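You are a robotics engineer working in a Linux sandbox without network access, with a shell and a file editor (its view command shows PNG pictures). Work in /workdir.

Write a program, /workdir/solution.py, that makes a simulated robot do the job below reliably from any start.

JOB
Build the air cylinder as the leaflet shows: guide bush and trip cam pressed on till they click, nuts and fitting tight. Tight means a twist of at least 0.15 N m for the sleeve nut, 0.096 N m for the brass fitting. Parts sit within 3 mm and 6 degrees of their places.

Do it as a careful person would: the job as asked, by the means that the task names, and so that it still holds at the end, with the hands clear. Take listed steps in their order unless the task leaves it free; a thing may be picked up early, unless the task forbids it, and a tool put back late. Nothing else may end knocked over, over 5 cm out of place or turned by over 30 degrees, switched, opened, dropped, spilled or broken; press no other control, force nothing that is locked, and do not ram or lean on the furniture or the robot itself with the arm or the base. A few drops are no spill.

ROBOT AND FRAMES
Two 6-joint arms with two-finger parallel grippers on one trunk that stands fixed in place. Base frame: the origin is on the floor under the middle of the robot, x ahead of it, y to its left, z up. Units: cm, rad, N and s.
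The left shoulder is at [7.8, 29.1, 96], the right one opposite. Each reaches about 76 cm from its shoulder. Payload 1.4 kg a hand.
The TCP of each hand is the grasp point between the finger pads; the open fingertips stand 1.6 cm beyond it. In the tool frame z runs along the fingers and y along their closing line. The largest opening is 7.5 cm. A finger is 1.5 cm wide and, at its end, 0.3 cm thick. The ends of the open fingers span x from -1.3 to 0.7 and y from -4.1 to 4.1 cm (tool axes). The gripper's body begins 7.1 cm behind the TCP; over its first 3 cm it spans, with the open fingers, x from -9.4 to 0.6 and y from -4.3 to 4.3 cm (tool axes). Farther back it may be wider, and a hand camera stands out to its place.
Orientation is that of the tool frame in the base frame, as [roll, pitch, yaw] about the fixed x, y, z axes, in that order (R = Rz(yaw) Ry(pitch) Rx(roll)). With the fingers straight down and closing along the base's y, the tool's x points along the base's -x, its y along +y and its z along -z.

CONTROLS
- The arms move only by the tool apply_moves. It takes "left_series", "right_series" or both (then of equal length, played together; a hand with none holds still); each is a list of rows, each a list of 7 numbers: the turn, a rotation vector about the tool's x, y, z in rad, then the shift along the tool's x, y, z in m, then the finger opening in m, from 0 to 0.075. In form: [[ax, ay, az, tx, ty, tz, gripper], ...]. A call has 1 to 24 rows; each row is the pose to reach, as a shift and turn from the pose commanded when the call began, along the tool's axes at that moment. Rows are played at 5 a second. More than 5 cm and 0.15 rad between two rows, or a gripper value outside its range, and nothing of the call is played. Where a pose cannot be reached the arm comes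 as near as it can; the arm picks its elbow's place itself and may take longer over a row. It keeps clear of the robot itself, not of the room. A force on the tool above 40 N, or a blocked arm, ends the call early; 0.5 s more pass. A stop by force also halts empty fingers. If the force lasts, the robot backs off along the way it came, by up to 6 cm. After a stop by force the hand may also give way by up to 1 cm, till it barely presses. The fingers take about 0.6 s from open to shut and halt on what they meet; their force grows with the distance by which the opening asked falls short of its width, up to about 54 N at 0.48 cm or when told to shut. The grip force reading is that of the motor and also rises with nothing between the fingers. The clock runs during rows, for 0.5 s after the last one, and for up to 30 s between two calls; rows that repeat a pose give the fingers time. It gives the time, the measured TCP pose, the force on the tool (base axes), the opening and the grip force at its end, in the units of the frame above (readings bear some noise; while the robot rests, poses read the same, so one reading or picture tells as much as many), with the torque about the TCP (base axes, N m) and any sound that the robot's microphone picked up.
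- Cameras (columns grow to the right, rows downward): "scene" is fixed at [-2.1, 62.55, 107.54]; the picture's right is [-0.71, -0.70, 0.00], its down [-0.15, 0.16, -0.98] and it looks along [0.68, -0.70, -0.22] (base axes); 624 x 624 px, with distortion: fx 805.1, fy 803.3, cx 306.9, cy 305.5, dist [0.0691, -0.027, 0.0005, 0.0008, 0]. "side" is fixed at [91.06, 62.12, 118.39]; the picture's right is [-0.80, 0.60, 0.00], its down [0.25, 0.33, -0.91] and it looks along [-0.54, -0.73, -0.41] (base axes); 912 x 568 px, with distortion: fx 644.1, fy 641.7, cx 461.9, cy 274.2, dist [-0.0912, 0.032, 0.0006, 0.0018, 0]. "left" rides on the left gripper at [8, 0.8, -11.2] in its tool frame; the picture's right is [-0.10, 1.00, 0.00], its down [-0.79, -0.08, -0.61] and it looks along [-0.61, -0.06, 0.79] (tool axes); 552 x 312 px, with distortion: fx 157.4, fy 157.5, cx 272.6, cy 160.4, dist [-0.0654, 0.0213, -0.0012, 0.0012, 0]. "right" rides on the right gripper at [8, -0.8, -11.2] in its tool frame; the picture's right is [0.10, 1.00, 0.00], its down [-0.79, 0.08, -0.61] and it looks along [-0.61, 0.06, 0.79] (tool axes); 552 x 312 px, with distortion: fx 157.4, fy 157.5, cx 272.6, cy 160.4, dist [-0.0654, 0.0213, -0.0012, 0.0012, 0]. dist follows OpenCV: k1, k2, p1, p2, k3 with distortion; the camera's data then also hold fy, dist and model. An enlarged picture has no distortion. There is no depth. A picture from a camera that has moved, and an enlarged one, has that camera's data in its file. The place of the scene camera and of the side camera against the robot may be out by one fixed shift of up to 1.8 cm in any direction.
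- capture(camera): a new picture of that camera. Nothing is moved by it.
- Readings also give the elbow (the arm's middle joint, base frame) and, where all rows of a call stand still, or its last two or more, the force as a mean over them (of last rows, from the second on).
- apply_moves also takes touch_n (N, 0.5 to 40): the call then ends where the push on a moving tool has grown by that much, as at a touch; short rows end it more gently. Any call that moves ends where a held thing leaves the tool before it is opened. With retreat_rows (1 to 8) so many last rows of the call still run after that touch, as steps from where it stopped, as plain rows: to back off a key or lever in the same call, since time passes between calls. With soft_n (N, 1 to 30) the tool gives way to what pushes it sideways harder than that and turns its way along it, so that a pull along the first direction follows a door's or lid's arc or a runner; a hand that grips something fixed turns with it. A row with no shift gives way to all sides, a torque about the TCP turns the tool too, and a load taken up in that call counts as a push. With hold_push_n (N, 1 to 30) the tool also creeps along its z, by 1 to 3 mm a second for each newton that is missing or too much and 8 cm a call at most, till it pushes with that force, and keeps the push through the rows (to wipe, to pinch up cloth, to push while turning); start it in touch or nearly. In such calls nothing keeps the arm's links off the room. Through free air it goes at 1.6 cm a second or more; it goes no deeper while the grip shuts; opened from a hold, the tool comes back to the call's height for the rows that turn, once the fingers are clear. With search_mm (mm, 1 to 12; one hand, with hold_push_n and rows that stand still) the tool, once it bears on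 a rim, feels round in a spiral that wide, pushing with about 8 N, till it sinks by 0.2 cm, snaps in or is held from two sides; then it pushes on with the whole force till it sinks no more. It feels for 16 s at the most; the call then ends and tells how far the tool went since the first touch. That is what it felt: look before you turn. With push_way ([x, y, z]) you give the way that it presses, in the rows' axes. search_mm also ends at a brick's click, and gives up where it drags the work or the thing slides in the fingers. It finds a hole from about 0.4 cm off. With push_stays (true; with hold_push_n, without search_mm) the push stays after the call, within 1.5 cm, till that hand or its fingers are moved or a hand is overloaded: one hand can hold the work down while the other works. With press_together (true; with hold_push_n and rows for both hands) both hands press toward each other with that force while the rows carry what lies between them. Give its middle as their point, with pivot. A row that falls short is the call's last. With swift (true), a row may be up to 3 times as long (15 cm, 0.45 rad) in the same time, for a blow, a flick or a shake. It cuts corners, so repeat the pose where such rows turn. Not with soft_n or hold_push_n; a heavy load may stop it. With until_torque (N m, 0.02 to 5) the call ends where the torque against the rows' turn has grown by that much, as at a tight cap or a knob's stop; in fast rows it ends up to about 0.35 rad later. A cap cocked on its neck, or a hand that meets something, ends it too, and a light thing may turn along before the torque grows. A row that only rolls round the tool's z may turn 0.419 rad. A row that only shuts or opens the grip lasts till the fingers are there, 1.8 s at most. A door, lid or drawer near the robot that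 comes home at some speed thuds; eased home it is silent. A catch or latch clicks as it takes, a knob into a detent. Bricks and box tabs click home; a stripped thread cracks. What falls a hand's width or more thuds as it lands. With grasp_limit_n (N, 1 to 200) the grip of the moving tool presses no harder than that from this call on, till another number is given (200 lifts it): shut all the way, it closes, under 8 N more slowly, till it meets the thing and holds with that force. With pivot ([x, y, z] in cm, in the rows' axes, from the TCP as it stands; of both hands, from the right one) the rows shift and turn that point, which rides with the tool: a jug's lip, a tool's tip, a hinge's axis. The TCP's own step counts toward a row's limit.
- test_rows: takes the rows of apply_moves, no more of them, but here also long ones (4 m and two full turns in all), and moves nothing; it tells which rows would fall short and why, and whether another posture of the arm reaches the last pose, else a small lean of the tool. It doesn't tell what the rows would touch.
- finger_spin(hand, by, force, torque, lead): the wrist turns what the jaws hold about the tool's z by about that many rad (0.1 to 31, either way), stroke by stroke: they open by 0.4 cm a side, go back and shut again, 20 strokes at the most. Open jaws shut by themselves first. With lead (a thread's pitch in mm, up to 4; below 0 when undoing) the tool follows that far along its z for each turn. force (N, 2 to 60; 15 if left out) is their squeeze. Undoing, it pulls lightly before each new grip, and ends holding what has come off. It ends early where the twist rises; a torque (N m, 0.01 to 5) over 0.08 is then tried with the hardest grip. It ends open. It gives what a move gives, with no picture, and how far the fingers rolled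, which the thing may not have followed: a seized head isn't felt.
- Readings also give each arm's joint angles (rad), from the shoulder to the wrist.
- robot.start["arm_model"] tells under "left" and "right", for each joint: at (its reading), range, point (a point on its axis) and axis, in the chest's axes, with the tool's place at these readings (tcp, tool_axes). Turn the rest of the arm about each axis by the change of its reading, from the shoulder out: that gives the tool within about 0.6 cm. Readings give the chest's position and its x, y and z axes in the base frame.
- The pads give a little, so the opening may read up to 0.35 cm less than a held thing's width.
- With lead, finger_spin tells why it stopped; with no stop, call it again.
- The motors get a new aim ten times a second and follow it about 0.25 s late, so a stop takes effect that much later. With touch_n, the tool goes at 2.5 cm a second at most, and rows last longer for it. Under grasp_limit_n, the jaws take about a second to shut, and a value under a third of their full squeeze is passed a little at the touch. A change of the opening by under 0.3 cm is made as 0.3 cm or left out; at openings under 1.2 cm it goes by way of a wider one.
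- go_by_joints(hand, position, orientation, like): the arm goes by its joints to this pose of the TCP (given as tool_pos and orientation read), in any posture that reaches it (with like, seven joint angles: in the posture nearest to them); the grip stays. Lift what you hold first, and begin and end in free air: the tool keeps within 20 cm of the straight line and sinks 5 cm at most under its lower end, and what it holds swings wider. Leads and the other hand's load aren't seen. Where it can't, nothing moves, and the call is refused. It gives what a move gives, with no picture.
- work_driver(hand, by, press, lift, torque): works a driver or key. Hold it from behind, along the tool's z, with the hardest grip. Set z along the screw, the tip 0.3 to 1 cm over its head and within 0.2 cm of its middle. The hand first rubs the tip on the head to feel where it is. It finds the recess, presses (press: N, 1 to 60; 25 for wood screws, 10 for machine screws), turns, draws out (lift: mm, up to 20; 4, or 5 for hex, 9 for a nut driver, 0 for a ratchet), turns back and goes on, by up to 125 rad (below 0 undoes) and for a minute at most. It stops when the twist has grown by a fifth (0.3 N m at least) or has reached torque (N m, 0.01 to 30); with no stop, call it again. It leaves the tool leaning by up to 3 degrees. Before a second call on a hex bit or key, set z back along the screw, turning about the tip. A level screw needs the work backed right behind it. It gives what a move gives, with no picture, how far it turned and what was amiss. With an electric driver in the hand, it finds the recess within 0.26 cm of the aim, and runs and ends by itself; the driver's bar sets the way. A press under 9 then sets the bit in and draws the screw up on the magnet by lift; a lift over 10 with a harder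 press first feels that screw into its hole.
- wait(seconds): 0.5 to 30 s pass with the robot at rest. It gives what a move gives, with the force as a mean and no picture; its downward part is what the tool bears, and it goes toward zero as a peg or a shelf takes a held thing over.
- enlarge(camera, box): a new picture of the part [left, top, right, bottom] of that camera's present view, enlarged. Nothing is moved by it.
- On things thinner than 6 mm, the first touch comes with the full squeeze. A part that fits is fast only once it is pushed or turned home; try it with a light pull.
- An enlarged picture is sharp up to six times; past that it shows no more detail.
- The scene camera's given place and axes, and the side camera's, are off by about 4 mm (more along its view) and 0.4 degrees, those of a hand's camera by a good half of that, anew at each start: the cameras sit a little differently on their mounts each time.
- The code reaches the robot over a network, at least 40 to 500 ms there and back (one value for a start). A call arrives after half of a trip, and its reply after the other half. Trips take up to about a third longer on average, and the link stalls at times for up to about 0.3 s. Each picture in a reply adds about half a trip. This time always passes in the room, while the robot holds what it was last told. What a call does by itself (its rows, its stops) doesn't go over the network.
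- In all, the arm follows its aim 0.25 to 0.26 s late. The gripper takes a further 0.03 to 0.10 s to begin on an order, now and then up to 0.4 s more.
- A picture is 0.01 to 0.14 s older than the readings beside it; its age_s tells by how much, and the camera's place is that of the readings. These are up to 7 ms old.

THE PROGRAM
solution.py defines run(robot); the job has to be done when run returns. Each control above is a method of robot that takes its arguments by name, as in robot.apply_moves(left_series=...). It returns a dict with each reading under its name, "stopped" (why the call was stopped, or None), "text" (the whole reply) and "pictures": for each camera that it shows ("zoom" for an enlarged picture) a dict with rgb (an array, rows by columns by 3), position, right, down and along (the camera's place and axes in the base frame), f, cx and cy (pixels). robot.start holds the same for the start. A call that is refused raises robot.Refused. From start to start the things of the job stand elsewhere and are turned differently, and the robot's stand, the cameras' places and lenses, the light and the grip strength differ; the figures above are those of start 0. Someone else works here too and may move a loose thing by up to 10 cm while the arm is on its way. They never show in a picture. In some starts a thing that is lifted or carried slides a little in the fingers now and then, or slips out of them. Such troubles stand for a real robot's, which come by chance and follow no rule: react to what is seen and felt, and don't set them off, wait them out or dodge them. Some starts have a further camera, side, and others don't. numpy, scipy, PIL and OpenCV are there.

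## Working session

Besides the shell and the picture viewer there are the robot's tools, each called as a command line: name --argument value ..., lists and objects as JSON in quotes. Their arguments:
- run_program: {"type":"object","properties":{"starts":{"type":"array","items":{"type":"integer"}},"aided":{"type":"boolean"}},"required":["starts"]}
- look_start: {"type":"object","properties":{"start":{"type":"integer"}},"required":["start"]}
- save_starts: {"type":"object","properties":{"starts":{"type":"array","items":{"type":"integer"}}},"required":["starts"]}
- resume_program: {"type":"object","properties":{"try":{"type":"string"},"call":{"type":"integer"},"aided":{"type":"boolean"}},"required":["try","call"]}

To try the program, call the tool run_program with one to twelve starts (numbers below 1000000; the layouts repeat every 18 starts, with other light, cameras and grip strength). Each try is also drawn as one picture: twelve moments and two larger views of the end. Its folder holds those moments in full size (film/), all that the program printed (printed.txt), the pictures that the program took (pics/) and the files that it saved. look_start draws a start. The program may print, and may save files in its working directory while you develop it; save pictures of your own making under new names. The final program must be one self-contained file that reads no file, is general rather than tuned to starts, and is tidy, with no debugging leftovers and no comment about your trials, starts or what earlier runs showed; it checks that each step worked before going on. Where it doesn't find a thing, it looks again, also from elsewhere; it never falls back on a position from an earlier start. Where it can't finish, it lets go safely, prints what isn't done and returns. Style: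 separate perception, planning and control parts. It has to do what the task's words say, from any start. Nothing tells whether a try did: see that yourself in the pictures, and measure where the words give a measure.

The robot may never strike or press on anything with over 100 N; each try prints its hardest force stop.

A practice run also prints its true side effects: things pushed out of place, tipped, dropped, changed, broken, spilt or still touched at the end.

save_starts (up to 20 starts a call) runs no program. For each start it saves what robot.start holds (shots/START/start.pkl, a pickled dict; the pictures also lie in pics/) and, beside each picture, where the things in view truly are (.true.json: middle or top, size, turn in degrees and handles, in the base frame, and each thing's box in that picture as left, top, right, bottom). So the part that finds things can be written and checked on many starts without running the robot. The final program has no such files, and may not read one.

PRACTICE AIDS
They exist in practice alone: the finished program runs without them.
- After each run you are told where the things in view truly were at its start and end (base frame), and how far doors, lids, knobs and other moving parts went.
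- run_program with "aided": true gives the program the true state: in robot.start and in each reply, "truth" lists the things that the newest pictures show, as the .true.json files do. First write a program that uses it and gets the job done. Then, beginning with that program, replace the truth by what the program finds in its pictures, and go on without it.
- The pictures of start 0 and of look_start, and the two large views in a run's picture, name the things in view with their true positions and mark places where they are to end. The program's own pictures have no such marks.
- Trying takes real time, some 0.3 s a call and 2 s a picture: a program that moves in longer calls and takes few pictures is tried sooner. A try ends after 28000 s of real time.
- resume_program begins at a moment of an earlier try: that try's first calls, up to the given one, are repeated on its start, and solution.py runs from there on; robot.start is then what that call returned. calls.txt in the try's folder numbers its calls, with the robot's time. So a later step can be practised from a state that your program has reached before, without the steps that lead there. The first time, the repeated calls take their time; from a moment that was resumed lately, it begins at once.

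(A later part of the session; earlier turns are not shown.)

```bash
cd /workdir && cat src/85_handling.py src/80_survey.py
```

```text
# =============================================================================================
# Control: taking parts up and setting them down
# =============================================================================================

def carried_along(kind, old, new, free_tilt=0.0):
    """The least rigid motion that takes a part from one pose to one like another; a tilt up to free_tilt is left."""
    turn = rotation_vector(swing(old[:3, 2], new[:3, 2]))
    matrix = rotation(turn * max(0.0, 1 - free_tilt / (norm(turn) + 1e-9)))
    if not kind.round:
        x, y, _ = new[:3, :3].T @ matrix @ old[:3, 0]
        matrix = rotation(new[:3, 2] * (np.pi / 4 - (np.arctan2(y, x) + np.pi / 4) % (np.pi / 2))) @ matrix
    return shifted(turned(np.eye(4), matrix, old[:3, 3]), new[:3, 3] - old[:3, 3])


class Handler:
    """Takes parts up, and sets them down under the cameras' guidance."""

    TOUCH, DOWN, HOVER, PROBE = 15, 0.25, 0.45, 0.75
    SPOTS = [radius * heading(2 * np.pi * index / count)
             for radius, count in ((0, 1), (0.22, 6), (0.44, 10)) for index in range(count)]

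    def __init__(self, scene, surveyor, inspector):
        self.scene, self.surveyor, self.inspector = scene, surveyor, inspector

    def go_over(self, hold):
        self.surveyor.go(hold.arm, hold.arm.kinematics.angles(hold.top), hold.opening)

    @contextlib.contextmanager
    def visit(self, hold):
        """Brings the hand over a hold, and up from it again whatever happens there."""
        arm = hold.arm
        try:
            self.go_over(hold)
            yield arm
        except Setback:
            arm.shunned.append(hold.tool)
            raise
        finally:
            way_up = hold.top[:3, 3] - arm.pose[:3, 3]
            if way_up[2] > 0.3 and norm(way_up[:2]) < 3:
                if not arm.held and not arm.open(hold.opening):
                    self.free_fingers(hold)
                arm.glide(shifted(arm.pose, Z_AXIS * way_up[2]), step=0.9)

    @staticmethod
    def free_fingers(hold):
        """Takes fingers that have opened against something back to where they have room, or else eases them off it."""
        arm = hold.arm
        arm.glide(shifted(hold.tool, Z_AXIS * max(0.0, arm.pose[2, 3] - hold.tool[2, 3])), step=0.3)
        if not arm.open(hold.opening):
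            arm.open(max(arm.opening - 0.3, hold.width + 0.1))

    def see_under(self, hold, part, poses):
        """Finds how a part lies under the hand that is over a hold."""
        if not self.inspector.look(hold.arm, part, poses):
            self.inspector.look_again(hold.arm, part, poses)
            self.go_over(hold)
            self.inspector.look(hold.arm, part, [part.pose])

    def reach(self, hold, tool, tolerance):
        """Takes the open hand from over a hold down to about that hold."""
        arm = hold.arm
        if hold.rise > 3:
            arm.glide(shifted(tool, Z_AXIS * hold.rise))
        arm.glide(shifted(tool, -Z_AXIS * 0.07), step=0.5, touch_n=self.TOUCH)
        if arm.pose[2, 3] - tool[2, 3] > 0.4:
            raise Setback("the fingers met something on their way down")
        arm.settle(tool, tolerance)

    def grip(self, part, hold):
        """Grips a part from over a hold, unless it lies otherwise than that was planned for. Tells whether it did."""
        arm, kind, planned = hold.arm, part.kind, part.pose
        self.see_under(hold, part, [planned] + [planned @ FLIP] * (kind in (NUT, BUSH, CAM, FITTING)))
        change = carried_along(kind, planned, part.pose)
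        if norm(transform(change, hold.tool[:3, 3]) - hold.tool[:3, 3]) > 0.3 or change[:3, :3].trace() < 2.99:
            return False
        change = change @ frame(planned[:3, 3] - hold.station.pose[:3, 3])
        self.reach(hold, change @ hold.tool, (0.12, 0.12, 0.09 if kind.height < 2 else 0.15))
        held_pose = inverse(arm.pose) @ change @ hold.station.pose
        held_pose[1, 3] = (inverse(hold.tool) @ hold.station.pose)[1, 3]
        if not arm.shut(kind.squeeze, hold.width):
            part.doubted = True
            raise Setback(f"the fingers did not close on the {kind.name}")
        arm.held, arm.held_pose, arm.good_grip, part.pose = part, held_pose, True, None
        return True

    def take(self, part, hold):
        """Takes a part up, if it lies as the hold was planned for. Tells whether it did."""
        with self.visit(hold):
            return self.grip(part, hold)

    def aim(self, hold):
        """The pose of the tool that brings the held part to a station, as the part now sits in the fingers."""
        arm, station = hold.arm, hold.station
        change = carried_along(station.kind, hold.tool @ arm.held_pose, station.pose, 0.04 / station.kind.height)
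        tool = change @ hold.tool
        if not is_free(arm, tool, hold.width, station.room, -0.1, 0.02):
            raise Setback(f"the {station.kind.name} has moved in the fingers")
        return tool

    def deliver(self, hold):
        """Takes the held part to a station, lets it go there and sees where it has come to rest."""
        part, place = hold.arm.held, hold.station.place
        with self.visit(hold) as arm:
            if not any(self.inspector.see_held(arm, place) for _ in range(2)) and place:
                arm.good_grip, part.misses = False, part.misses + 1
                raise Setback(f"the {part.kind.name} cannot be made out in the fingers")
            try:
                (self.insert if place else self.lower)(hold)
                arm.held = None
                arm.open(hold.opening)
            finally:
                if not arm.held:
                    pose = arm.pose @ arm.held_pose
                    part.pose, part.inspected = place.rest if place else hold.station.pose, False
                    part.insertions += bool(place)
        poses = [pose]
        if place:
            heights = [0, pose[2, 3] - place.rest[2, 3], place.depth]
            poses = [shifted(place.rest, Z_AXIS * height) for index, height in enumerate(heights)
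                     if all(abs(height - other) > 0.4 for other in heights[:index])]
        self.inspector.see_landed(arm, part, poses, place)

    def lower(self, hold):
        """Stands the held part on the mat."""
        arm, tool = hold.arm, self.aim(hold)
        arm.glide(shifted(tool, Z_AXIS * 0.3), step=0.5, touch_n=self.TOUCH)
        if not arm.stop:
            arm.settle(shifted(tool, Z_AXIS * 0.3), (0.3, 0.3, 0.15))
            arm.glide(tool)

    def insert(self, hold):
        """Lowers the held part into its place, till it can be let go."""
        arm, place, goal = hold.arm, hold.station.place, hold.station.pose
        drop = goal[2, 3] - place.rest[2, 3]
        mouth = max(place.depth - drop, 0)
        for attempt in range(3):
            if attempt or hold.rise > mouth + 2.5:
                arm.glide(shifted(self.aim(hold), Z_AXIS * (mouth + 1)), step=0.8)
                self.inspector.see_held(arm, place, 0.15, 0.05)
            if mouth < 0.15:
                arm.glide(self.aim(hold), step=0.5, touch_n=self.TOUCH)
            elif not self.feel_down(hold, mouth):
                continue
            if drop > place.caught:
                self.centre(arm, goal, place)
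            self.inspector.see_held(arm, None, 0.1, 0.03)
            pose = arm.pose @ arm.held_pose
            miss = transform(pose, arm.held.kind.foot) - transform(goal, arm.held.kind.foot)
            note("insert", attempt, "miss", miss, "tilt %.2f" % np.arccos(min(1, pose[2, 2])), "F", arm.reading("wrist_force"))
            if miss[2] < max(place.caught - drop, self.DOWN) and norm(miss[:2]) < 0.45 and pose[2, 2] > 0.96:
                return
        arm.good_grip = False
        raise Setback(f"the {place.kind.name} does not go in")

    def feel_down(self, hold, mouth):
        """Takes the held part through a mouth at a height over a hold, and on down. Tells whether it went in."""
        arm, place, tool = hold.arm, hold.station.place, self.aim(hold)
        entry = shifted(tool, self.scene.guide_offset(place, place.mouth))
        over = shifted(entry, Z_AXIS * (mouth + self.HOVER))
        arm.glide(shifted(over, Z_AXIS * 0.5), shifted(over, Z_AXIS * 0.25), over, step=0.7)
        arm.settle(over, (0.06, 0.06, 0.15), transform(arm.held_pose, place.kind.foot))
        spot = self.peck(arm, entry, mouth, self.SPOTS)
        if spot is not None and mouth > self.PROBE - 0.2:
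            offset = spot + self.scene.guide_offset(place, place.mouth - mouth)
            low = shifted(tool, offset - Z_AXIS * 0.2 * (place.travel > 0))
            arm.glide(low, step=0.5, touch_n=self.TOUCH)
            if arm.pose[2, 3] - tool[2, 3] > self.DOWN + 0.1:
                way_on = self.peck(arm, low, arm.pose[2, 3] - low[2, 3], self.SPOTS[1:7])
                arm.glide(shifted(low, 0 if way_on is None else way_on), step=0.5, touch_n=self.TOUCH)
        return spot is not None

    def peck(self, arm, tool, level, spots):
        """Lowers the held part past a level over a pose of the tool, at one spot after another round that pose,
        till nothing holds it up. Gives the shift to that spot, or None."""
        before = []
        for spot in spots:
            at = shifted(tool, spot + Z_AXIS * level)
            high, low = shifted(at, Z_AXIS * self.HOVER), shifted(at, -Z_AXIS * min(self.PROBE, level + 0.3))
            higher = shifted(high, Z_AXIS * 0.25)
            arm.glide(*([*before, higher, high] if spot.any() else []), low, low, step=0.4)
            note("peck", spot[:2], "sunk %.2f" % (at[2, 3] - arm.pose[2, 3]), "off", (arm.pose - at)[:2, 3], "F", arm.reading("wrist_force"), trace_truth(arm.held.kind, arm.pose @ arm.held_pose))
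            if at[2, 3] - arm.pose[2, 3] > min(0.37, level / 2):
                return spot
            before = [higher]
        return None

    def centre(self, arm, goal, place):
        """Brings the foot of the held part right over a place, at the height of a goal, to let it fall from there."""
        kind = arm.held.kind
        goal = shifted(goal, self.scene.guide_offset(place, place.rest[2, 3] - kind.height / 2))
        for _ in range(3):
            self.inspector.see_held(arm, None, 0.1, 0.03)
            tool = carried_along(kind, arm.pose @ arm.held_pose, goal, 0.1 / kind.height) @ arm.pose
            foot = transform(arm.held_pose, kind.foot)
            note("centre", transform(arm.pose, foot) - transform(goal, kind.foot))
            if norm((transform(arm.pose, foot) - transform(goal, kind.foot)) / (0.07, 0.07, 0.25)) < 1:
                break
            arm.settle(shifted(tool, transform(goal, kind.foot) - transform(tool, foot)), (0.05, 0.05, 0.2), foot)

    def reseat(self, part, hold):
        """Lifts a part that has lodged just over its place a little, and lets it fall from the middle."""
        place, lodged = part.place, part.pose
        with self.visit(hold) as arm:
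            part.place = None
            if not self.grip(part, hold):
                return
            try:
                arm.glide(shifted(arm.pose, Z_AXIS * 0.5), step=0.3)
                self.centre(arm, frame(lodged[:3, 3] * Z_AXIS + Z_AXIS * 0.25), place)
            finally:
                arm.held, part.pose, part.inspected = None, lodged, False
        self.inspector.see_landed(arm, part, [place.rest, lodged], place)


# =============================================================================================
# Control: looking over the table, and at single parts
# =============================================================================================

class Surveyor:
    """Takes the arms about the table, and keeps the scene up to date from their cameras."""

    AREA = grid(np.arange(-24, 22, 2), np.arange(-34, 35, 2))
    COLUMN = grid((-4, 0, 4), (-8, -4, 0, 4), range(2, 20, 3))
    OUTLOOKS = [((-12, 16, 0), (0.35, -0.1, -1)), ((0, 16, 0), (0.1, -0.6, -1)), ((6, 14, 0), (0.7, 0.1, -1))]

    def __init__(self, rig, eyes, scene, kit_origin):
        self.rig, self.eyes, self.scene, self.kit_origin = rig, eyes, scene, kit_origin
        pictures = rig.robot.start["pictures"]
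        self.cameras = [camera for camera in pictures if camera not in ("left", "right")]
        places = [np.array(pictures[camera]["position"]) - kit_origin for camera in self.cameras]
        watched = np.vstack([self.AREA[::3], grid(range(-6, 7, 2), range(-6, 7, 2), [15])])
        self.parking = {arm: parking_angles(arm.body, places, watched) for arm in rig.arms}
        table_things = Shape().add_box((-25, 30), (-50, 60), (-1, 15)).add_box((18, 40), (-25, 25), (-1, 28))
        trunk = Shape().add_box((-8, 17.5), (-45, 45), (78, 88)).add_box((-5, 5), (-5, 5), (80, 160))
        self.unexplored = [(table_things, np.eye(4)), (trunk, frame(-kit_origin))]
        self.uncalibrated, self.random = list(rig.arms), np.random.default_rng(0)

    def obstacles(self, arm):
        return Obstacles([*self.unexplored, (MAT, np.eye(4)), (TABLE, np.eye(4)), *self.scene.bodies(),
                          *self.rig.other(arm).bodies()])

    def go(self, arm, angles, opening=FULL_OPENING):
        """Takes an arm to a posture, with the other one parked; if it is empty, with an opening."""
        self.park(self.rig.other(arm))
        obstacles = self.obstacles(arm)
        if not arm.held and abs(opening - arm.opening) > 0.15:
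            if any(obstacles.clearance(arm.body.finger_clouds(arm.pose, width)) < 0.3
                   for width in np.linspace(arm.opening, opening, 6)):
                self.park(arm)
            arm.open(opening)
        arm.travel(angles, obstacles)

    def park(self, arm):
        if np.abs(arm.angles - self.parking[arm]).max() > 0.15:
            arm.travel(self.parking[arm], self.obstacles(arm))

    def look_from(self, arm, points, distance, direction, occluders=()):
        """Takes a hand's camera to where it sees points along about a direction. Tells whether it could."""
        self.park(self.rig.other(arm))
        angles = viewpoint(arm.body, arm.mount, np.atleast_2d(points), distance, direction, self.obstacles(arm),
                           occluders)
        if angles is not None:
            self.go(arm, angles)
        return angles is not None

    def hand_views(self, arm, again):
        """Views of an arm's half of the table; when they are taken again, from other places and of the cylinder too."""
        mirror, views = np.array([1, np.sign(arm.chain.base[1]), 1]), []
        for target, direction in self.OUTLOOKS:
            shift, turn = self.random.uniform(-1, 1, (2, 3)) * [[4, 4, 0], [0.25, 0.25, 0]] * again
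            if self.look_from(arm, target * mirror + shift, 38, direction * mirror + turn):
                if arm in self.uncalibrated:
                    self.eyes.calibrate_mount(arm)
                    self.uncalibrated.remove(arm)
                    arm.open(FULL_OPENING)
                views += self.eyes.from_hand(arm, lambda wide: tiles(wide, self.AREA, 3, 4))
        if again and self.look_from(arm, Z_AXIS * 9, 28, (0.5, -0.6, -0.8) * mirror):
            views += self.eyes.from_hand(arm, lambda wide: [box_around(wide, self.COLUMN)])
        self.park(arm)
        return views

    def survey(self):
        """Looks over the whole table with all cameras."""
        views = [view for arm in self.rig.arms for view in self.hand_views(arm, again=not self.unexplored)]
        for camera in self.cameras:
            views += self.eyes.overview(camera, self.kit_origin, self.AREA)
        if self.unexplored:
            self.scene.room += find_room(views, self.kit_origin)
            self.unexplored = []
        else:
            views += self.eyes.from_fixed(self.COLUMN)
        trace_survey(self, views)
        self.scene.update(views)


class Inspector:
    """Finds from close by how a part lies, or how it sits in the fingers."""

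    def __init__(self, eyes, scene, surveyor):
        self.eyes, self.scene, self.surveyor, self.last_views = eyes, scene, surveyor, []

    @staticmethod
    def least_merit(part):
        """How clear a part's edges have to be; less so for one that has been hard to find."""
        return max(0.46, 0.58 - 0.04 * part.misses)

    @staticmethod
    def around(kind, poses, slack):
        return np.vstack([transform(pose, kind.corners + slack * unit(kind.corners)) for pose in poses])

    def look(self, arm, part, poses, shift=0.15, turn=0.06, earlier_views=()):
        """Looks for a part that should be near one of some poses, and notes where it is. Tells whether it was seen."""
        part.pose = poses[0]
        self.last_views = self.eyes.on(arm, self.around(part.kind, poses, 0.6 + 1.5 * shift))
        pose, merit = self.scene.locate(part, poses, [*self.last_views, *earlier_views], shift, turn)
        note("lying", part.kind.name, "merit %.2f" % merit, difference(pose, poses[0]), trace_truth(part.kind, pose))
        part.inspected = merit > self.least_merit(part)
        part.pose = pose if part.inspected else poses[0]
        return part.inspected

    def look_again(self, arm, part, poses, earlier_views=()):
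        """Looks for a part from elsewhere and in a wider round. If it isn't there, it has to be searched for."""
        way = poses[0][:3, 3] - (arm.pose @ arm.mount)[:3, 3]
        direction = heading(np.arctan2(way[1], way[0]) - np.copysign(0.8, arm.chain.base[1])) * 0.7 - Z_AXIS
        occluders = self.scene.bodies(part)
        arm = next((either for either in (arm, arm.rig.other(arm))
                    if self.surveyor.look_from(either, part.kind.crown(poses[0]), 20, direction, occluders)), arm)
        if not self.look(arm, part, poses, 0.45, 0.2, earlier_views):
            part.doubted, part.misses = True, part.misses + 1
            raise Setback(f"the {part.kind.name} is not where it should be")

    def see_landed(self, arm, part, poses, place):
        """Finds where a part that was let go has come to rest; if just beside its place, from a second view too."""
        if not self.look(arm, part, poses, 0.25, 0.1):
            self.look_again(arm, part, poses)
        elif place and place.is_near(part.pose) and place.misfit(part.pose) > 1:
            self.look_again(arm, part, [part.pose, *poses], self.last_views)

    def see_held(self, arm, place=None, shift=0.25, turn=0.1):
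        """Finds how the held part sits in the fingers, and how the guide to a place stands.

        Tells whether the part was made out, or else is hidden.
        """
        part, guide = arm.held, place and self.scene.guide_to(place)
        points = self.around(part.kind, [arm.pose @ arm.held_pose], 0.8)
        if place and points[:, 2].min() > place.mouth - 1:
            points = np.vstack([points, circle_points(2.0, 8) + [*place.pose[:2, 3], place.mouth - 1]])
        views, tool, best, best_merit = self.eyes.on(arm, points), arm.pose, None, -1
        for shifts, turns, depth in (((shift, 0.1, shift), (0.03, turn, 0.03), 0.02), ((0.6, 0.2, 0.6), 0.3, np.inf)):
            fit, merit = refit(part.kind, tool @ arm.held_pose, views, self.scene.bodies(), shifts, turns,
                               tool[:3, :3], depth)
            note("held", part.kind.name, "merit %.2f n %d" % (merit, fit.expected), difference(inverse(tool) @ fit.pose, arm.held_pose), trace_truth(part.kind, fit.pose))
            if merit > best_merit + 0.15:
                best, best_merit = fit.pose, merit
            if not 0 < merit < 0.8:
                break
        if best_merit < self.least_merit(part):
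            return best_merit == 0
        arm.held_pose = inverse(tool) @ best
        if guide:
            others = [*self.scene.bodies(guide), (part.kind.shape, best)]
            fit, merit = refit(guide.kind, guide.pose, views, others, 0.1, 0.015)
            note("guide", guide.kind.name, "merit %.2f n %d" % (merit, fit.expected), difference(fit.pose, guide.pose), trace_truth(guide.kind, fit.pose))
            guide.pose = fit.pose if merit > self.least_merit(guide) else guide.pose
        return True
```

```bash
cd /workdir && cat src/35_fitting.py src/39_scene.py src/90_job.py src/28_job.py
```

```text
# =============================================================================================
# Perception: the parts
# =============================================================================================

def views_of(views, point, radius, occluders):
    """Of each group of views from one place the one that shows a ball best, the sharpest first.

    Their blockers are all the bodies that may hide some of the ball.
    """
    best = {}
    for view in views:
        scale, pixel = view.scale_at(point), view.project(point)
        margin = min(pixel.min(), (view.size - 1 - pixel).min()) / scale
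        merit = scale * np.clip(0.5 + 0.5 * margin / radius, 0, 1) ** 2
        if margin > -0.3 * radius and merit > best.get(tuple(view.eye), (0, None))[0]:
            best[tuple(view.eye)] = merit, copy.copy(view)
    for _, view in best.values():
        view.blockers = [(shape, pose) for shape, pose in [*view.blockers, *occluders]
                         if shape.hulls_between(*transform(inverse(pose), [view.eye, point]), radius + 1)]
    return [view for _, view in sorted(best.values(), key=lambda entry: -entry[0])]


def fill_coils(view, pose):
    """Makes a view show the red coils of a spring as one solid, since only that has a steady outline."""
    red, green, blue = np.log(cv2.GaussianBlur(view.rgb.astype(np.float32), (0, 0), 0.7) + 12).transpose(2, 0, 1)
    redness = np.clip(red - green + np.minimum(blue - green, 0.1), 0, 0.35)
    low, high = view.project(transform(pose, np.outer((-0.6, 0.6), Z_AXIS)))
    reach = np.clip((high - low) / 2, -60, 60).round().astype(int)
    stroke = cv2.line(np.zeros(2 * np.abs(reach[::-1]) + 1, np.uint8), np.abs(reach) - reach, np.abs(reach) + reach, 1)
    view.tone = np.dstack([250 * cv2.morphologyEx(redness, cv2.MORPH_CLOSE, stroke)] * 3)


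def views_for(kind, views, pose, occluders):
    """The views to fit a part of a kind to, when it is about at a pose. The spring shows through the barrel."""
    occluders = [body for body in occluders if kind is not SPRING or body[0] is not BARREL.shape]
    views = views_of(views, pose[:3, 3], kind.radius, occluders)
    for view in views if kind is SPRING else ():
        fill_coils(view, pose)
    return views


def fit_part(shape, pose, views, tolerances, information, prior=None, pixel_spacing=4):
    """Fits a part's edges to the views. information is that of the prior pose, or else of pose."""
    def find_marks(candidate, tolerance):
        return [marks for view in views
                for marks in body_marks(view, shape, candidate, [], tolerance, pixel_spacing=pixel_spacing)]

    return align(pose, find_marks, tolerances, information, prior)


def refit(kind, pose, views, occluders, shift, turn, axes=None, depth=np.inf):
    """Finds a part that should be at a pose, to within these spreads along and about the given axes.

    depth is the spread along the line of sight, should only one view show the part. Gives the Fit and its
    merit, which is about 1 where the edges are as clear as usual, and 0 where so little of the part is
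    in sight that anything might pass for it.
    """
    def merit(fit):
        return fit.share / kind.clarity * min(1, fit.expected / 60)

    def credit(fit):
        motion = difference(fit.pose, pose)
        return merit(fit) - 0.008 * motion @ information @ motion

    def witnesses(candidate, least):
        return [view for view in views if len(visible_edges(view, kind.shape, candidate, [], 0.1)[0]) > least]

    views, information = views_for(kind, views, pose, occluders), stiffness(shift, turn, axes)
    sights = [np.r_[unit(pose[:3, 3] - view.eye), 0, 0, 0] / depth for view in witnesses(pose, 20)]
    firm = information + np.outer(sights[0], sights[0]) if len(sights) == 1 else information
    tolerances = narrowing(min(0.6, 1.5 * np.max(shift) + 0.5 * np.max(turn) * kind.radius), 0.05)
    best = max((fit_part(kind.shape, pose, views, steps, firm) for steps in (tolerances, narrowing(0.15, 0.05))),
               key=credit)
    scatter, random = np.linalg.cholesky(np.linalg.inv(firm)), np.random.default_rng(0)
    for _ in range(10):
        if credit(best) > 0.92:
            break
        start = moved(pose, 1.5 * scatter @ random.normal(size=6))
        best = max(best, fit_part(kind.shape, start, views, tolerances, firm, pose), key=credit)
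    trace_fit(kind, best, views)
    return best, merit(best) * bool(witnesses(best.pose, 40))


def likeliest(kind, poses, views, occluders, shift, turn):
    """Refits a part to poses, the most probable first, till one is plainly right. Gives a pose and its merit."""
    found = []
    for pose in poses:
        fit, merit = refit(kind, pose, views, occluders, shift, turn)
        if not found or merit > found[-1][1] + 0.08:
            found.append((fit.pose, merit))
        if merit > 0.88:
            break
    return found[-1]


# =============================================================================================
# Perception: what is known of the scene
# =============================================================================================

class Part:
    """One part of the kit. Its pose is None while it is held or lost, its place None while it is loose.

    An inspected pose was seen from close by, a doubted one was not borne out, and a fast part is pressed
    or screwed on. It is counted how often the part was dropped, not seen where it should be, searched
    for in vain and let go in its place.
    """

    def __init__(self, kind, pose=None):
        self.kind, self.pose, self.place = kind, pose, None
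        self.inspected = self.doubted = self.fast = False
        self.losses = self.misses = self.vain_searches = self.insertions = 0


class Scene:
    """The things round the robot."""

    SEARCH_ORDER = (RING, SPRING, CAP, CAM, FITTING, BUSH, NUT, BARREL, PISTON, WASHER)

    def __init__(self):
        self.room = [(FIXTURE, np.eye(4)), (SHIRTS, np.eye(4))]
        pegs = iter(WASHER_PEGS)
        self.parts = [Part(place.kind, WASHER.standing(*next(pegs), PEG_TOP) if place.kind is WASHER else None)
                      for place in PLACES]

    def loose(self):
        return [part for part in self.parts if part.place is None]

    def needs_search(self):
        return any(part.doubted or (part.pose is None and part.vain_searches < 2) for part in self.loose())

    def part_in(self, place):
        return next((part for part in self.parts if part.place is place), None)

    def bodies(self, *without):
        return self.room + [(part.kind.shape, part.pose) for part in self.parts
                            if part.pose is not None and part not in without]

    def landmarks_and_occluders(self):
        landmarks = [(part.kind.shape, part.pose) for part in self.parts if part.place and part.kind in (CAP, BARREL)]
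        known = [FIXTURE, *(shape for shape, _ in landmarks)]
        return dict(landmarks=landmarks, occluders=[body for body in self.bodies() if body[0] not in known])

    def guide_to(self, place):
        return next((part for part in self.parts if part.kind is place.guide), None)

    def guide_offset(self, place, height):
        """How far the part that guides another one to a place is off the cylinder's axis, at about a height."""
        guide = self.guide_to(place)
        if not guide:
            return np.zeros(3)
        along = np.clip(height - guide.pose[2, 3], -guide.kind.height / 2, guide.kind.height / 2)
        return np.clip(transform(guide.pose, Z_AXIS * along * guide.pose[2, 2]), -0.3, 0.3) * [1, 1, 0]

    def locate(self, part, poses, views, shift, turn):
        """Fits a part to views, from near one of some poses. Gives its pose and the merit of that.

        A single view leaves the depth in doubt. So a part that seems to have just missed a place is also
        tried in it, and one that seems sunk into the floor is tried on it.
        """
        kind, others = part.kind, self.bodies(part)
        pose, merit = likeliest(kind, poses, views, others, shift, turn)
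        for place in (place for place in PLACES if place.kind is kind and self.part_in(place) in (None, part)):
            if place.is_near(pose) and place.misfit(pose) > 0.8 and kind is not SPRING:
                inside = [given for given in poses if place.misfit(given) < 0.8][:2] + [place.rest]
                rival, rival_merit = likeliest(kind, inside, views, others, 0.08, 0.02)
                note("rival", "%.2f against %.2f" % (rival_merit, merit), "misfit %.2f against %.2f" % (place.misfit(rival), place.misfit(pose)))
                if rival_merit > merit - 0.12 and place.misfit(rival) < min(1, place.misfit(pose)):
                    pose, merit = rival, rival_merit
        if 0.08 < -height_over_floor(kind, pose) < 0.6:
            fit, raised_merit = refit(kind, on_floor(kind, pose), views, others, (0.25, 0.25, 0.01), 0.05)
            note("raised", "%.2f against %.2f" % (raised_merit, merit), height_over_floor(kind, pose), height_over_floor(kind, fit.pose))
            pose = fit.pose if raised_merit > merit - 0.12 else pose
        return on_floor(kind, pose) if 0 < -height_over_floor(kind, pose) < 0.6 else pose, merit

    def update(self, views):
        """Checks the loose parts against views of the whole table, and finds those that are lost or have moved."""
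        def in_doubt(part):
            if part.doubted or part.pose is None:
                return True
            fit, merit = refit(part.kind, part.pose, views, self.bodies(part), 0.2, 0.08)
            note("check", part.kind.name, "merit %.2f n %d" % (merit, fit.expected), fit.pose[:3, 3])
            return 0 < merit < 0.5 and fit.expected > 40

        doubted = list(filter(in_doubt, self.loose()))
        finder = PartFinder(views, self.bodies(*doubted))
        for kind in sorted({part.kind for part in doubted}, key=self.SEARCH_ORDER.index):
            parts = [part for part in doubted if part.kind is kind]
            poses = finder.find(kind, len(parts))
            if len(poses) < len(parts) and any(part.losses or part.insertions for part in parts):
                poses += PartFinder(views, finder.bodies, perched=True).find(kind, len(parts) - len(poses))
            poses += [part.pose for part in parts if part.pose is not None
                      and all(norm(part.pose[:3, 3] - pose[:3, 3]) > 1.5 for pose in poses)]
            for part, pose in zip(parts, itertools.chain(poses, itertools.repeat(None))):
                part.pose, part.inspected, part.doubted = pose, False, False
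                part.vain_searches = part.vain_searches + 1 if pose is None else 0


# =============================================================================================
# The job
# =============================================================================================

class Job:
    """Builds the cylinder step by step. A step that meets a setback is taken up again from what is then seen."""

    ATTEMPTS, MOVES = 10, 8

    def __init__(self, robot):
        pictures = robot.start["pictures"]
        kit_origin = find_kit([View(camera, picture, camera_pose(picture)) for camera, picture in pictures.items()])
        self.rig, self.scene = Rig(robot, kit_origin), Scene()
        eyes = Eyes(self.rig, self.scene)
        self.surveyor = Surveyor(self.rig, eyes, self.scene, kit_origin)
        self.inspector = Inspector(eyes, self.scene, self.surveyor)
        self.handler = Handler(self.scene, self.surveyor, self.inspector)
        self.fastener = Fastener(self.rig, self.scene, self.handler, self.inspector)
        self.clicks_before = {}

    def steps(self):
        """What is to be done, in the leaflet's order, as words and an action."""
        steps, nuts = [("look over the table", self.surveyor.survey)], [p for p in PLACES if p.kind is NUT]
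        for place in PLACES:
            name = place.kind.name
            if place.twist:
                words, action = f"screw on a {name}", self.screw_on
            elif place.travel:
                words, action = f"press on the {name}", self.press_on
            else:
                words, action = f"put in a {name}", self.seat if place.kind is SPRING else self.put_in
            steps.append((words, functools.partial(action, place)))
            if place is nuts[-1]:
                steps += [("tighten a sleeve nut", functools.partial(self.tighten, nuts[index]))
                          for index in (3, 0, 1, 2) * 2]
            if place in (nuts[-1], PLACES[-1]):
                steps.append(("press home again what has popped out", self.press_again))
        return steps + [("take the hands clear", self.clear_away)]

    def carry_out(self, action):
        """Takes a step, again and again if need be. Tells whether it worked.

        A computation that fails on unusable pictures counts as a setback too.
        """
        for _ in range(self.ATTEMPTS):
            try:
                action()
                return True
            except (Setback, ArithmeticError, LookupError, TypeError, ValueError) as setback:
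                print(f"Setback: {setback}.")
                note("SETBACK", setback, "" if isinstance(setback, Setback) else __import__("traceback").format_exc())
        return False

    def loose_part_for(self, place):
        """The loose part that lies nearest to a place. While any part is missing, the table is looked over first."""
        def known():
            return [part for part in self.scene.loose() if part.kind is place.kind and part.pose is not None]

        if self.scene.needs_search() or not known():
            self.surveyor.survey()
        if not known():
            raise Setback(f"no {place.kind.name} is to be seen")
        return min(known(), key=lambda part: norm(part.pose[:3, 3] - place.pose[:3, 3]))

    def is_in(self, part, place, leniency):
        """Tells whether a loose part is seen to rest in a place, and if so notes that."""
        if place.misfit(part.pose) < leniency and not part.inspected:
            nearer = min(self.rig.arms, key=lambda arm: norm(transform(arm.kinematics.base, arm.chain.base)))
            self.inspector.look_again(nearer, part, [part.pose])
        part.place = place if place.misfit(part.pose) < leniency else None
        note("misfit", part.kind.name, "%.2f" % place.misfit(part.pose), "IN" if part.place else "")
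        return part.place is place

    def put_in(self, place):
        """Brings a part to rest in a place, unless one is there. Gives that part."""
        for _ in range(self.MOVES):
            arm = self.rig.holder()
            part = self.scene.part_in(place) or (arm.held if arm else self.loose_part_for(place))
            if part.place or (not arm and self.is_in(part, place, 1 + 0.15 * np.clip(part.insertions - 1, 0, 3))):
                return part
            carriage = Carriage(place, self.rig.arms, self.scene.bodies(part))
            source, target = ((None, carriage.from_hand(arm, arm.good_grip)) if arm
                              else carriage.first_move(part.pose) or (None, None))
            if not target:
                if not arm and self.is_in(part, place, 1.6):
                    return part
                part.doubted = not arm
                raise Setback(f"no way is found to bring the {part.kind.name} to its place")
            if arm or self.handler.take(part, source):
                self.handler.deliver(target)
        raise Setback(f"the {place.kind.name} is not yet in its place")

    def seat(self, place):
        """Puts in the spring. It may lodge on the boss that is to centre it, and is then set off that."""
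        for _ in range(self.MOVES):
            part = self.put_in(place)
            if part.pose[2, 3] - place.pose[2, 3] < 0.25:
                return
            hold = pinching_hold(part, self.rig.arms, self.scene.bodies(part))
            if not hold:
                break
            self.handler.reseat(part, hold)
        raise Setback("the spring has not gone down")

    def press_on(self, place):
        clicks = self.clicks_before.setdefault(place, self.rig.clicks)
        part = self.put_in(place)
        if self.rig.clicks <= clicks:
            self.fastener.press(part)

    def press_again(self):
        """Presses the part that clicked last home again, if it has since been heard to pop out."""
        self.press_on(list(self.clicks_before)[-1])

    def screw_on(self, place):
        part = self.put_in(place)
        (self.fastener.run_down if place.kind is NUT else self.fastener.tighten)(part)

    def tighten(self, place):
        self.fastener.tighten(self.put_in(place))

    def clear_away(self):
        """Sets down what a hand still holds, and parks both arms."""
        arm = self.rig.holder()
        if arm:
            place = next(place for place in PLACES if place.kind is arm.held.kind)
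            hold = Carriage(place, self.rig.arms, self.scene.bodies()).from_hand(arm, to_place=False)
            if hold:
                self.handler.deliver(hold)
        for arm in self.rig.arms:
            self.surveyor.park(arm)


def run(robot):
    job = Job(robot)
    steps = job.steps()
    for index, (words, action) in enumerate(steps):
        note("STEP", index, words)
        trace_step(job, index)
        if not job.carry_out(action):
            job.carry_out(job.clear_away)
            undone = collections.Counter(words for words, _ in steps[index:-1] or steps[-1:])
            print("Not done:", "; ".join(words + f" ({count} times)" * (count > 1) for words, count in undone.items()))
            return
    print("The cylinder is built.")


class Place:
    """Where a part belongs in the cylinder.

    foot is the height of its lower end there. On its way down that end first meets something at the
    height mouth (a part of the kind guide, or the fixture), and below caught it can no longer miss.
    Let go from up to drop higher, it comes to rest travel above its place; from there it is screwed
    to a twist (N m) or else pressed till it clicks. slack is how far off it may be seen: sideways,
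    in height and in tilt.
    """

    def __init__(self, kind, at, foot, mouth, guide=None, caught=None, drop=0.0, travel=0.0, twist=None,
                 slack=(0.25, 0.2, 0.1)):
        self.kind, self.mouth, self.guide = kind, mouth, guide
        self.drop, self.travel, self.twist = drop, travel, twist
        self.pose, self.rest = kind.standing(*at, foot), kind.standing(*at, foot + travel)
        self.depth = mouth - foot - travel
        self.caught = self.depth - (min(0.35, self.depth / 2) if caught is None else mouth - caught)
        self.slack = np.array(slack)

    def is_near(self, pose):
        return norm((pose - self.rest)[:3, 3]) < 3.0

    def misfit(self, pose):
        """How far a pose is from those in which the part rests or sits here, in units of the slack."""
        shift = pose[:3, 3] - self.pose[:3, 3]
        tilt = np.arccos(np.clip(abs(pose[2, 2]) if self.kind.reversible else pose[2, 2], -1, 1))
        return max(np.array([norm(shift[:2]), max(shift[2] - self.travel, -shift[2]), tilt]) / self.slack)


AXIS, BARREL_TOP, CAP_TOP, PISTON_TOP, PITCH = (0.0, 0.0), 11.6, 13.2, 16.6, 0.1
PLACES = [Place(RING, AXIS, RECESS_FLOOR, BLOCK_TOP, drop=3.6),
          Place(BARREL, AXIS, RECESS_FLOOR, BLOCK_TOP, drop=2.9, slack=(0.3, 0.25, 0.06)),
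          Place(PISTON, AXIS, 4.2, BARREL_TOP, guide=BARREL, slack=(0.45, 0.3, 0.07)),
          Place(SPRING, AXIS, 5.7, PISTON_TOP, guide=PISTON, caught=5.95, drop=3.6, slack=(0.9, 0.8, 0.4)),
          Place(CAP, AXIS, 11.2, PISTON_TOP, caught=TIE_ROD_TOP - 0.4, drop=0.3, slack=(0.25, 0.25, 0.06)),
          Place(BUSH, AXIS, 13.42, PISTON_TOP, guide=PISTON, travel=0.1, slack=(0.25, 0.3, 0.12)),
          *[Place(WASHER, at, CAP_TOP, TIE_ROD_TOP, drop=0.6, slack=(0.25, 0.25, 0.2)) for at in TIE_RODS],
          *[Place(NUT, at, 13.57, TIE_ROD_TOP, travel=0.63, twist=0.15, slack=(0.3, 0.22, 0.14)) for at in TIE_RODS],
          Place(CAM, AXIS, 15.6, PISTON_TOP, guide=BUSH, travel=0.1, slack=(0.3, 0.3, 0.12)),
          Place(FITTING, PORT, 2.5, PORT_TOP, travel=0.3, twist=0.096, slack=(0.3, 0.22, 0.14))]
```

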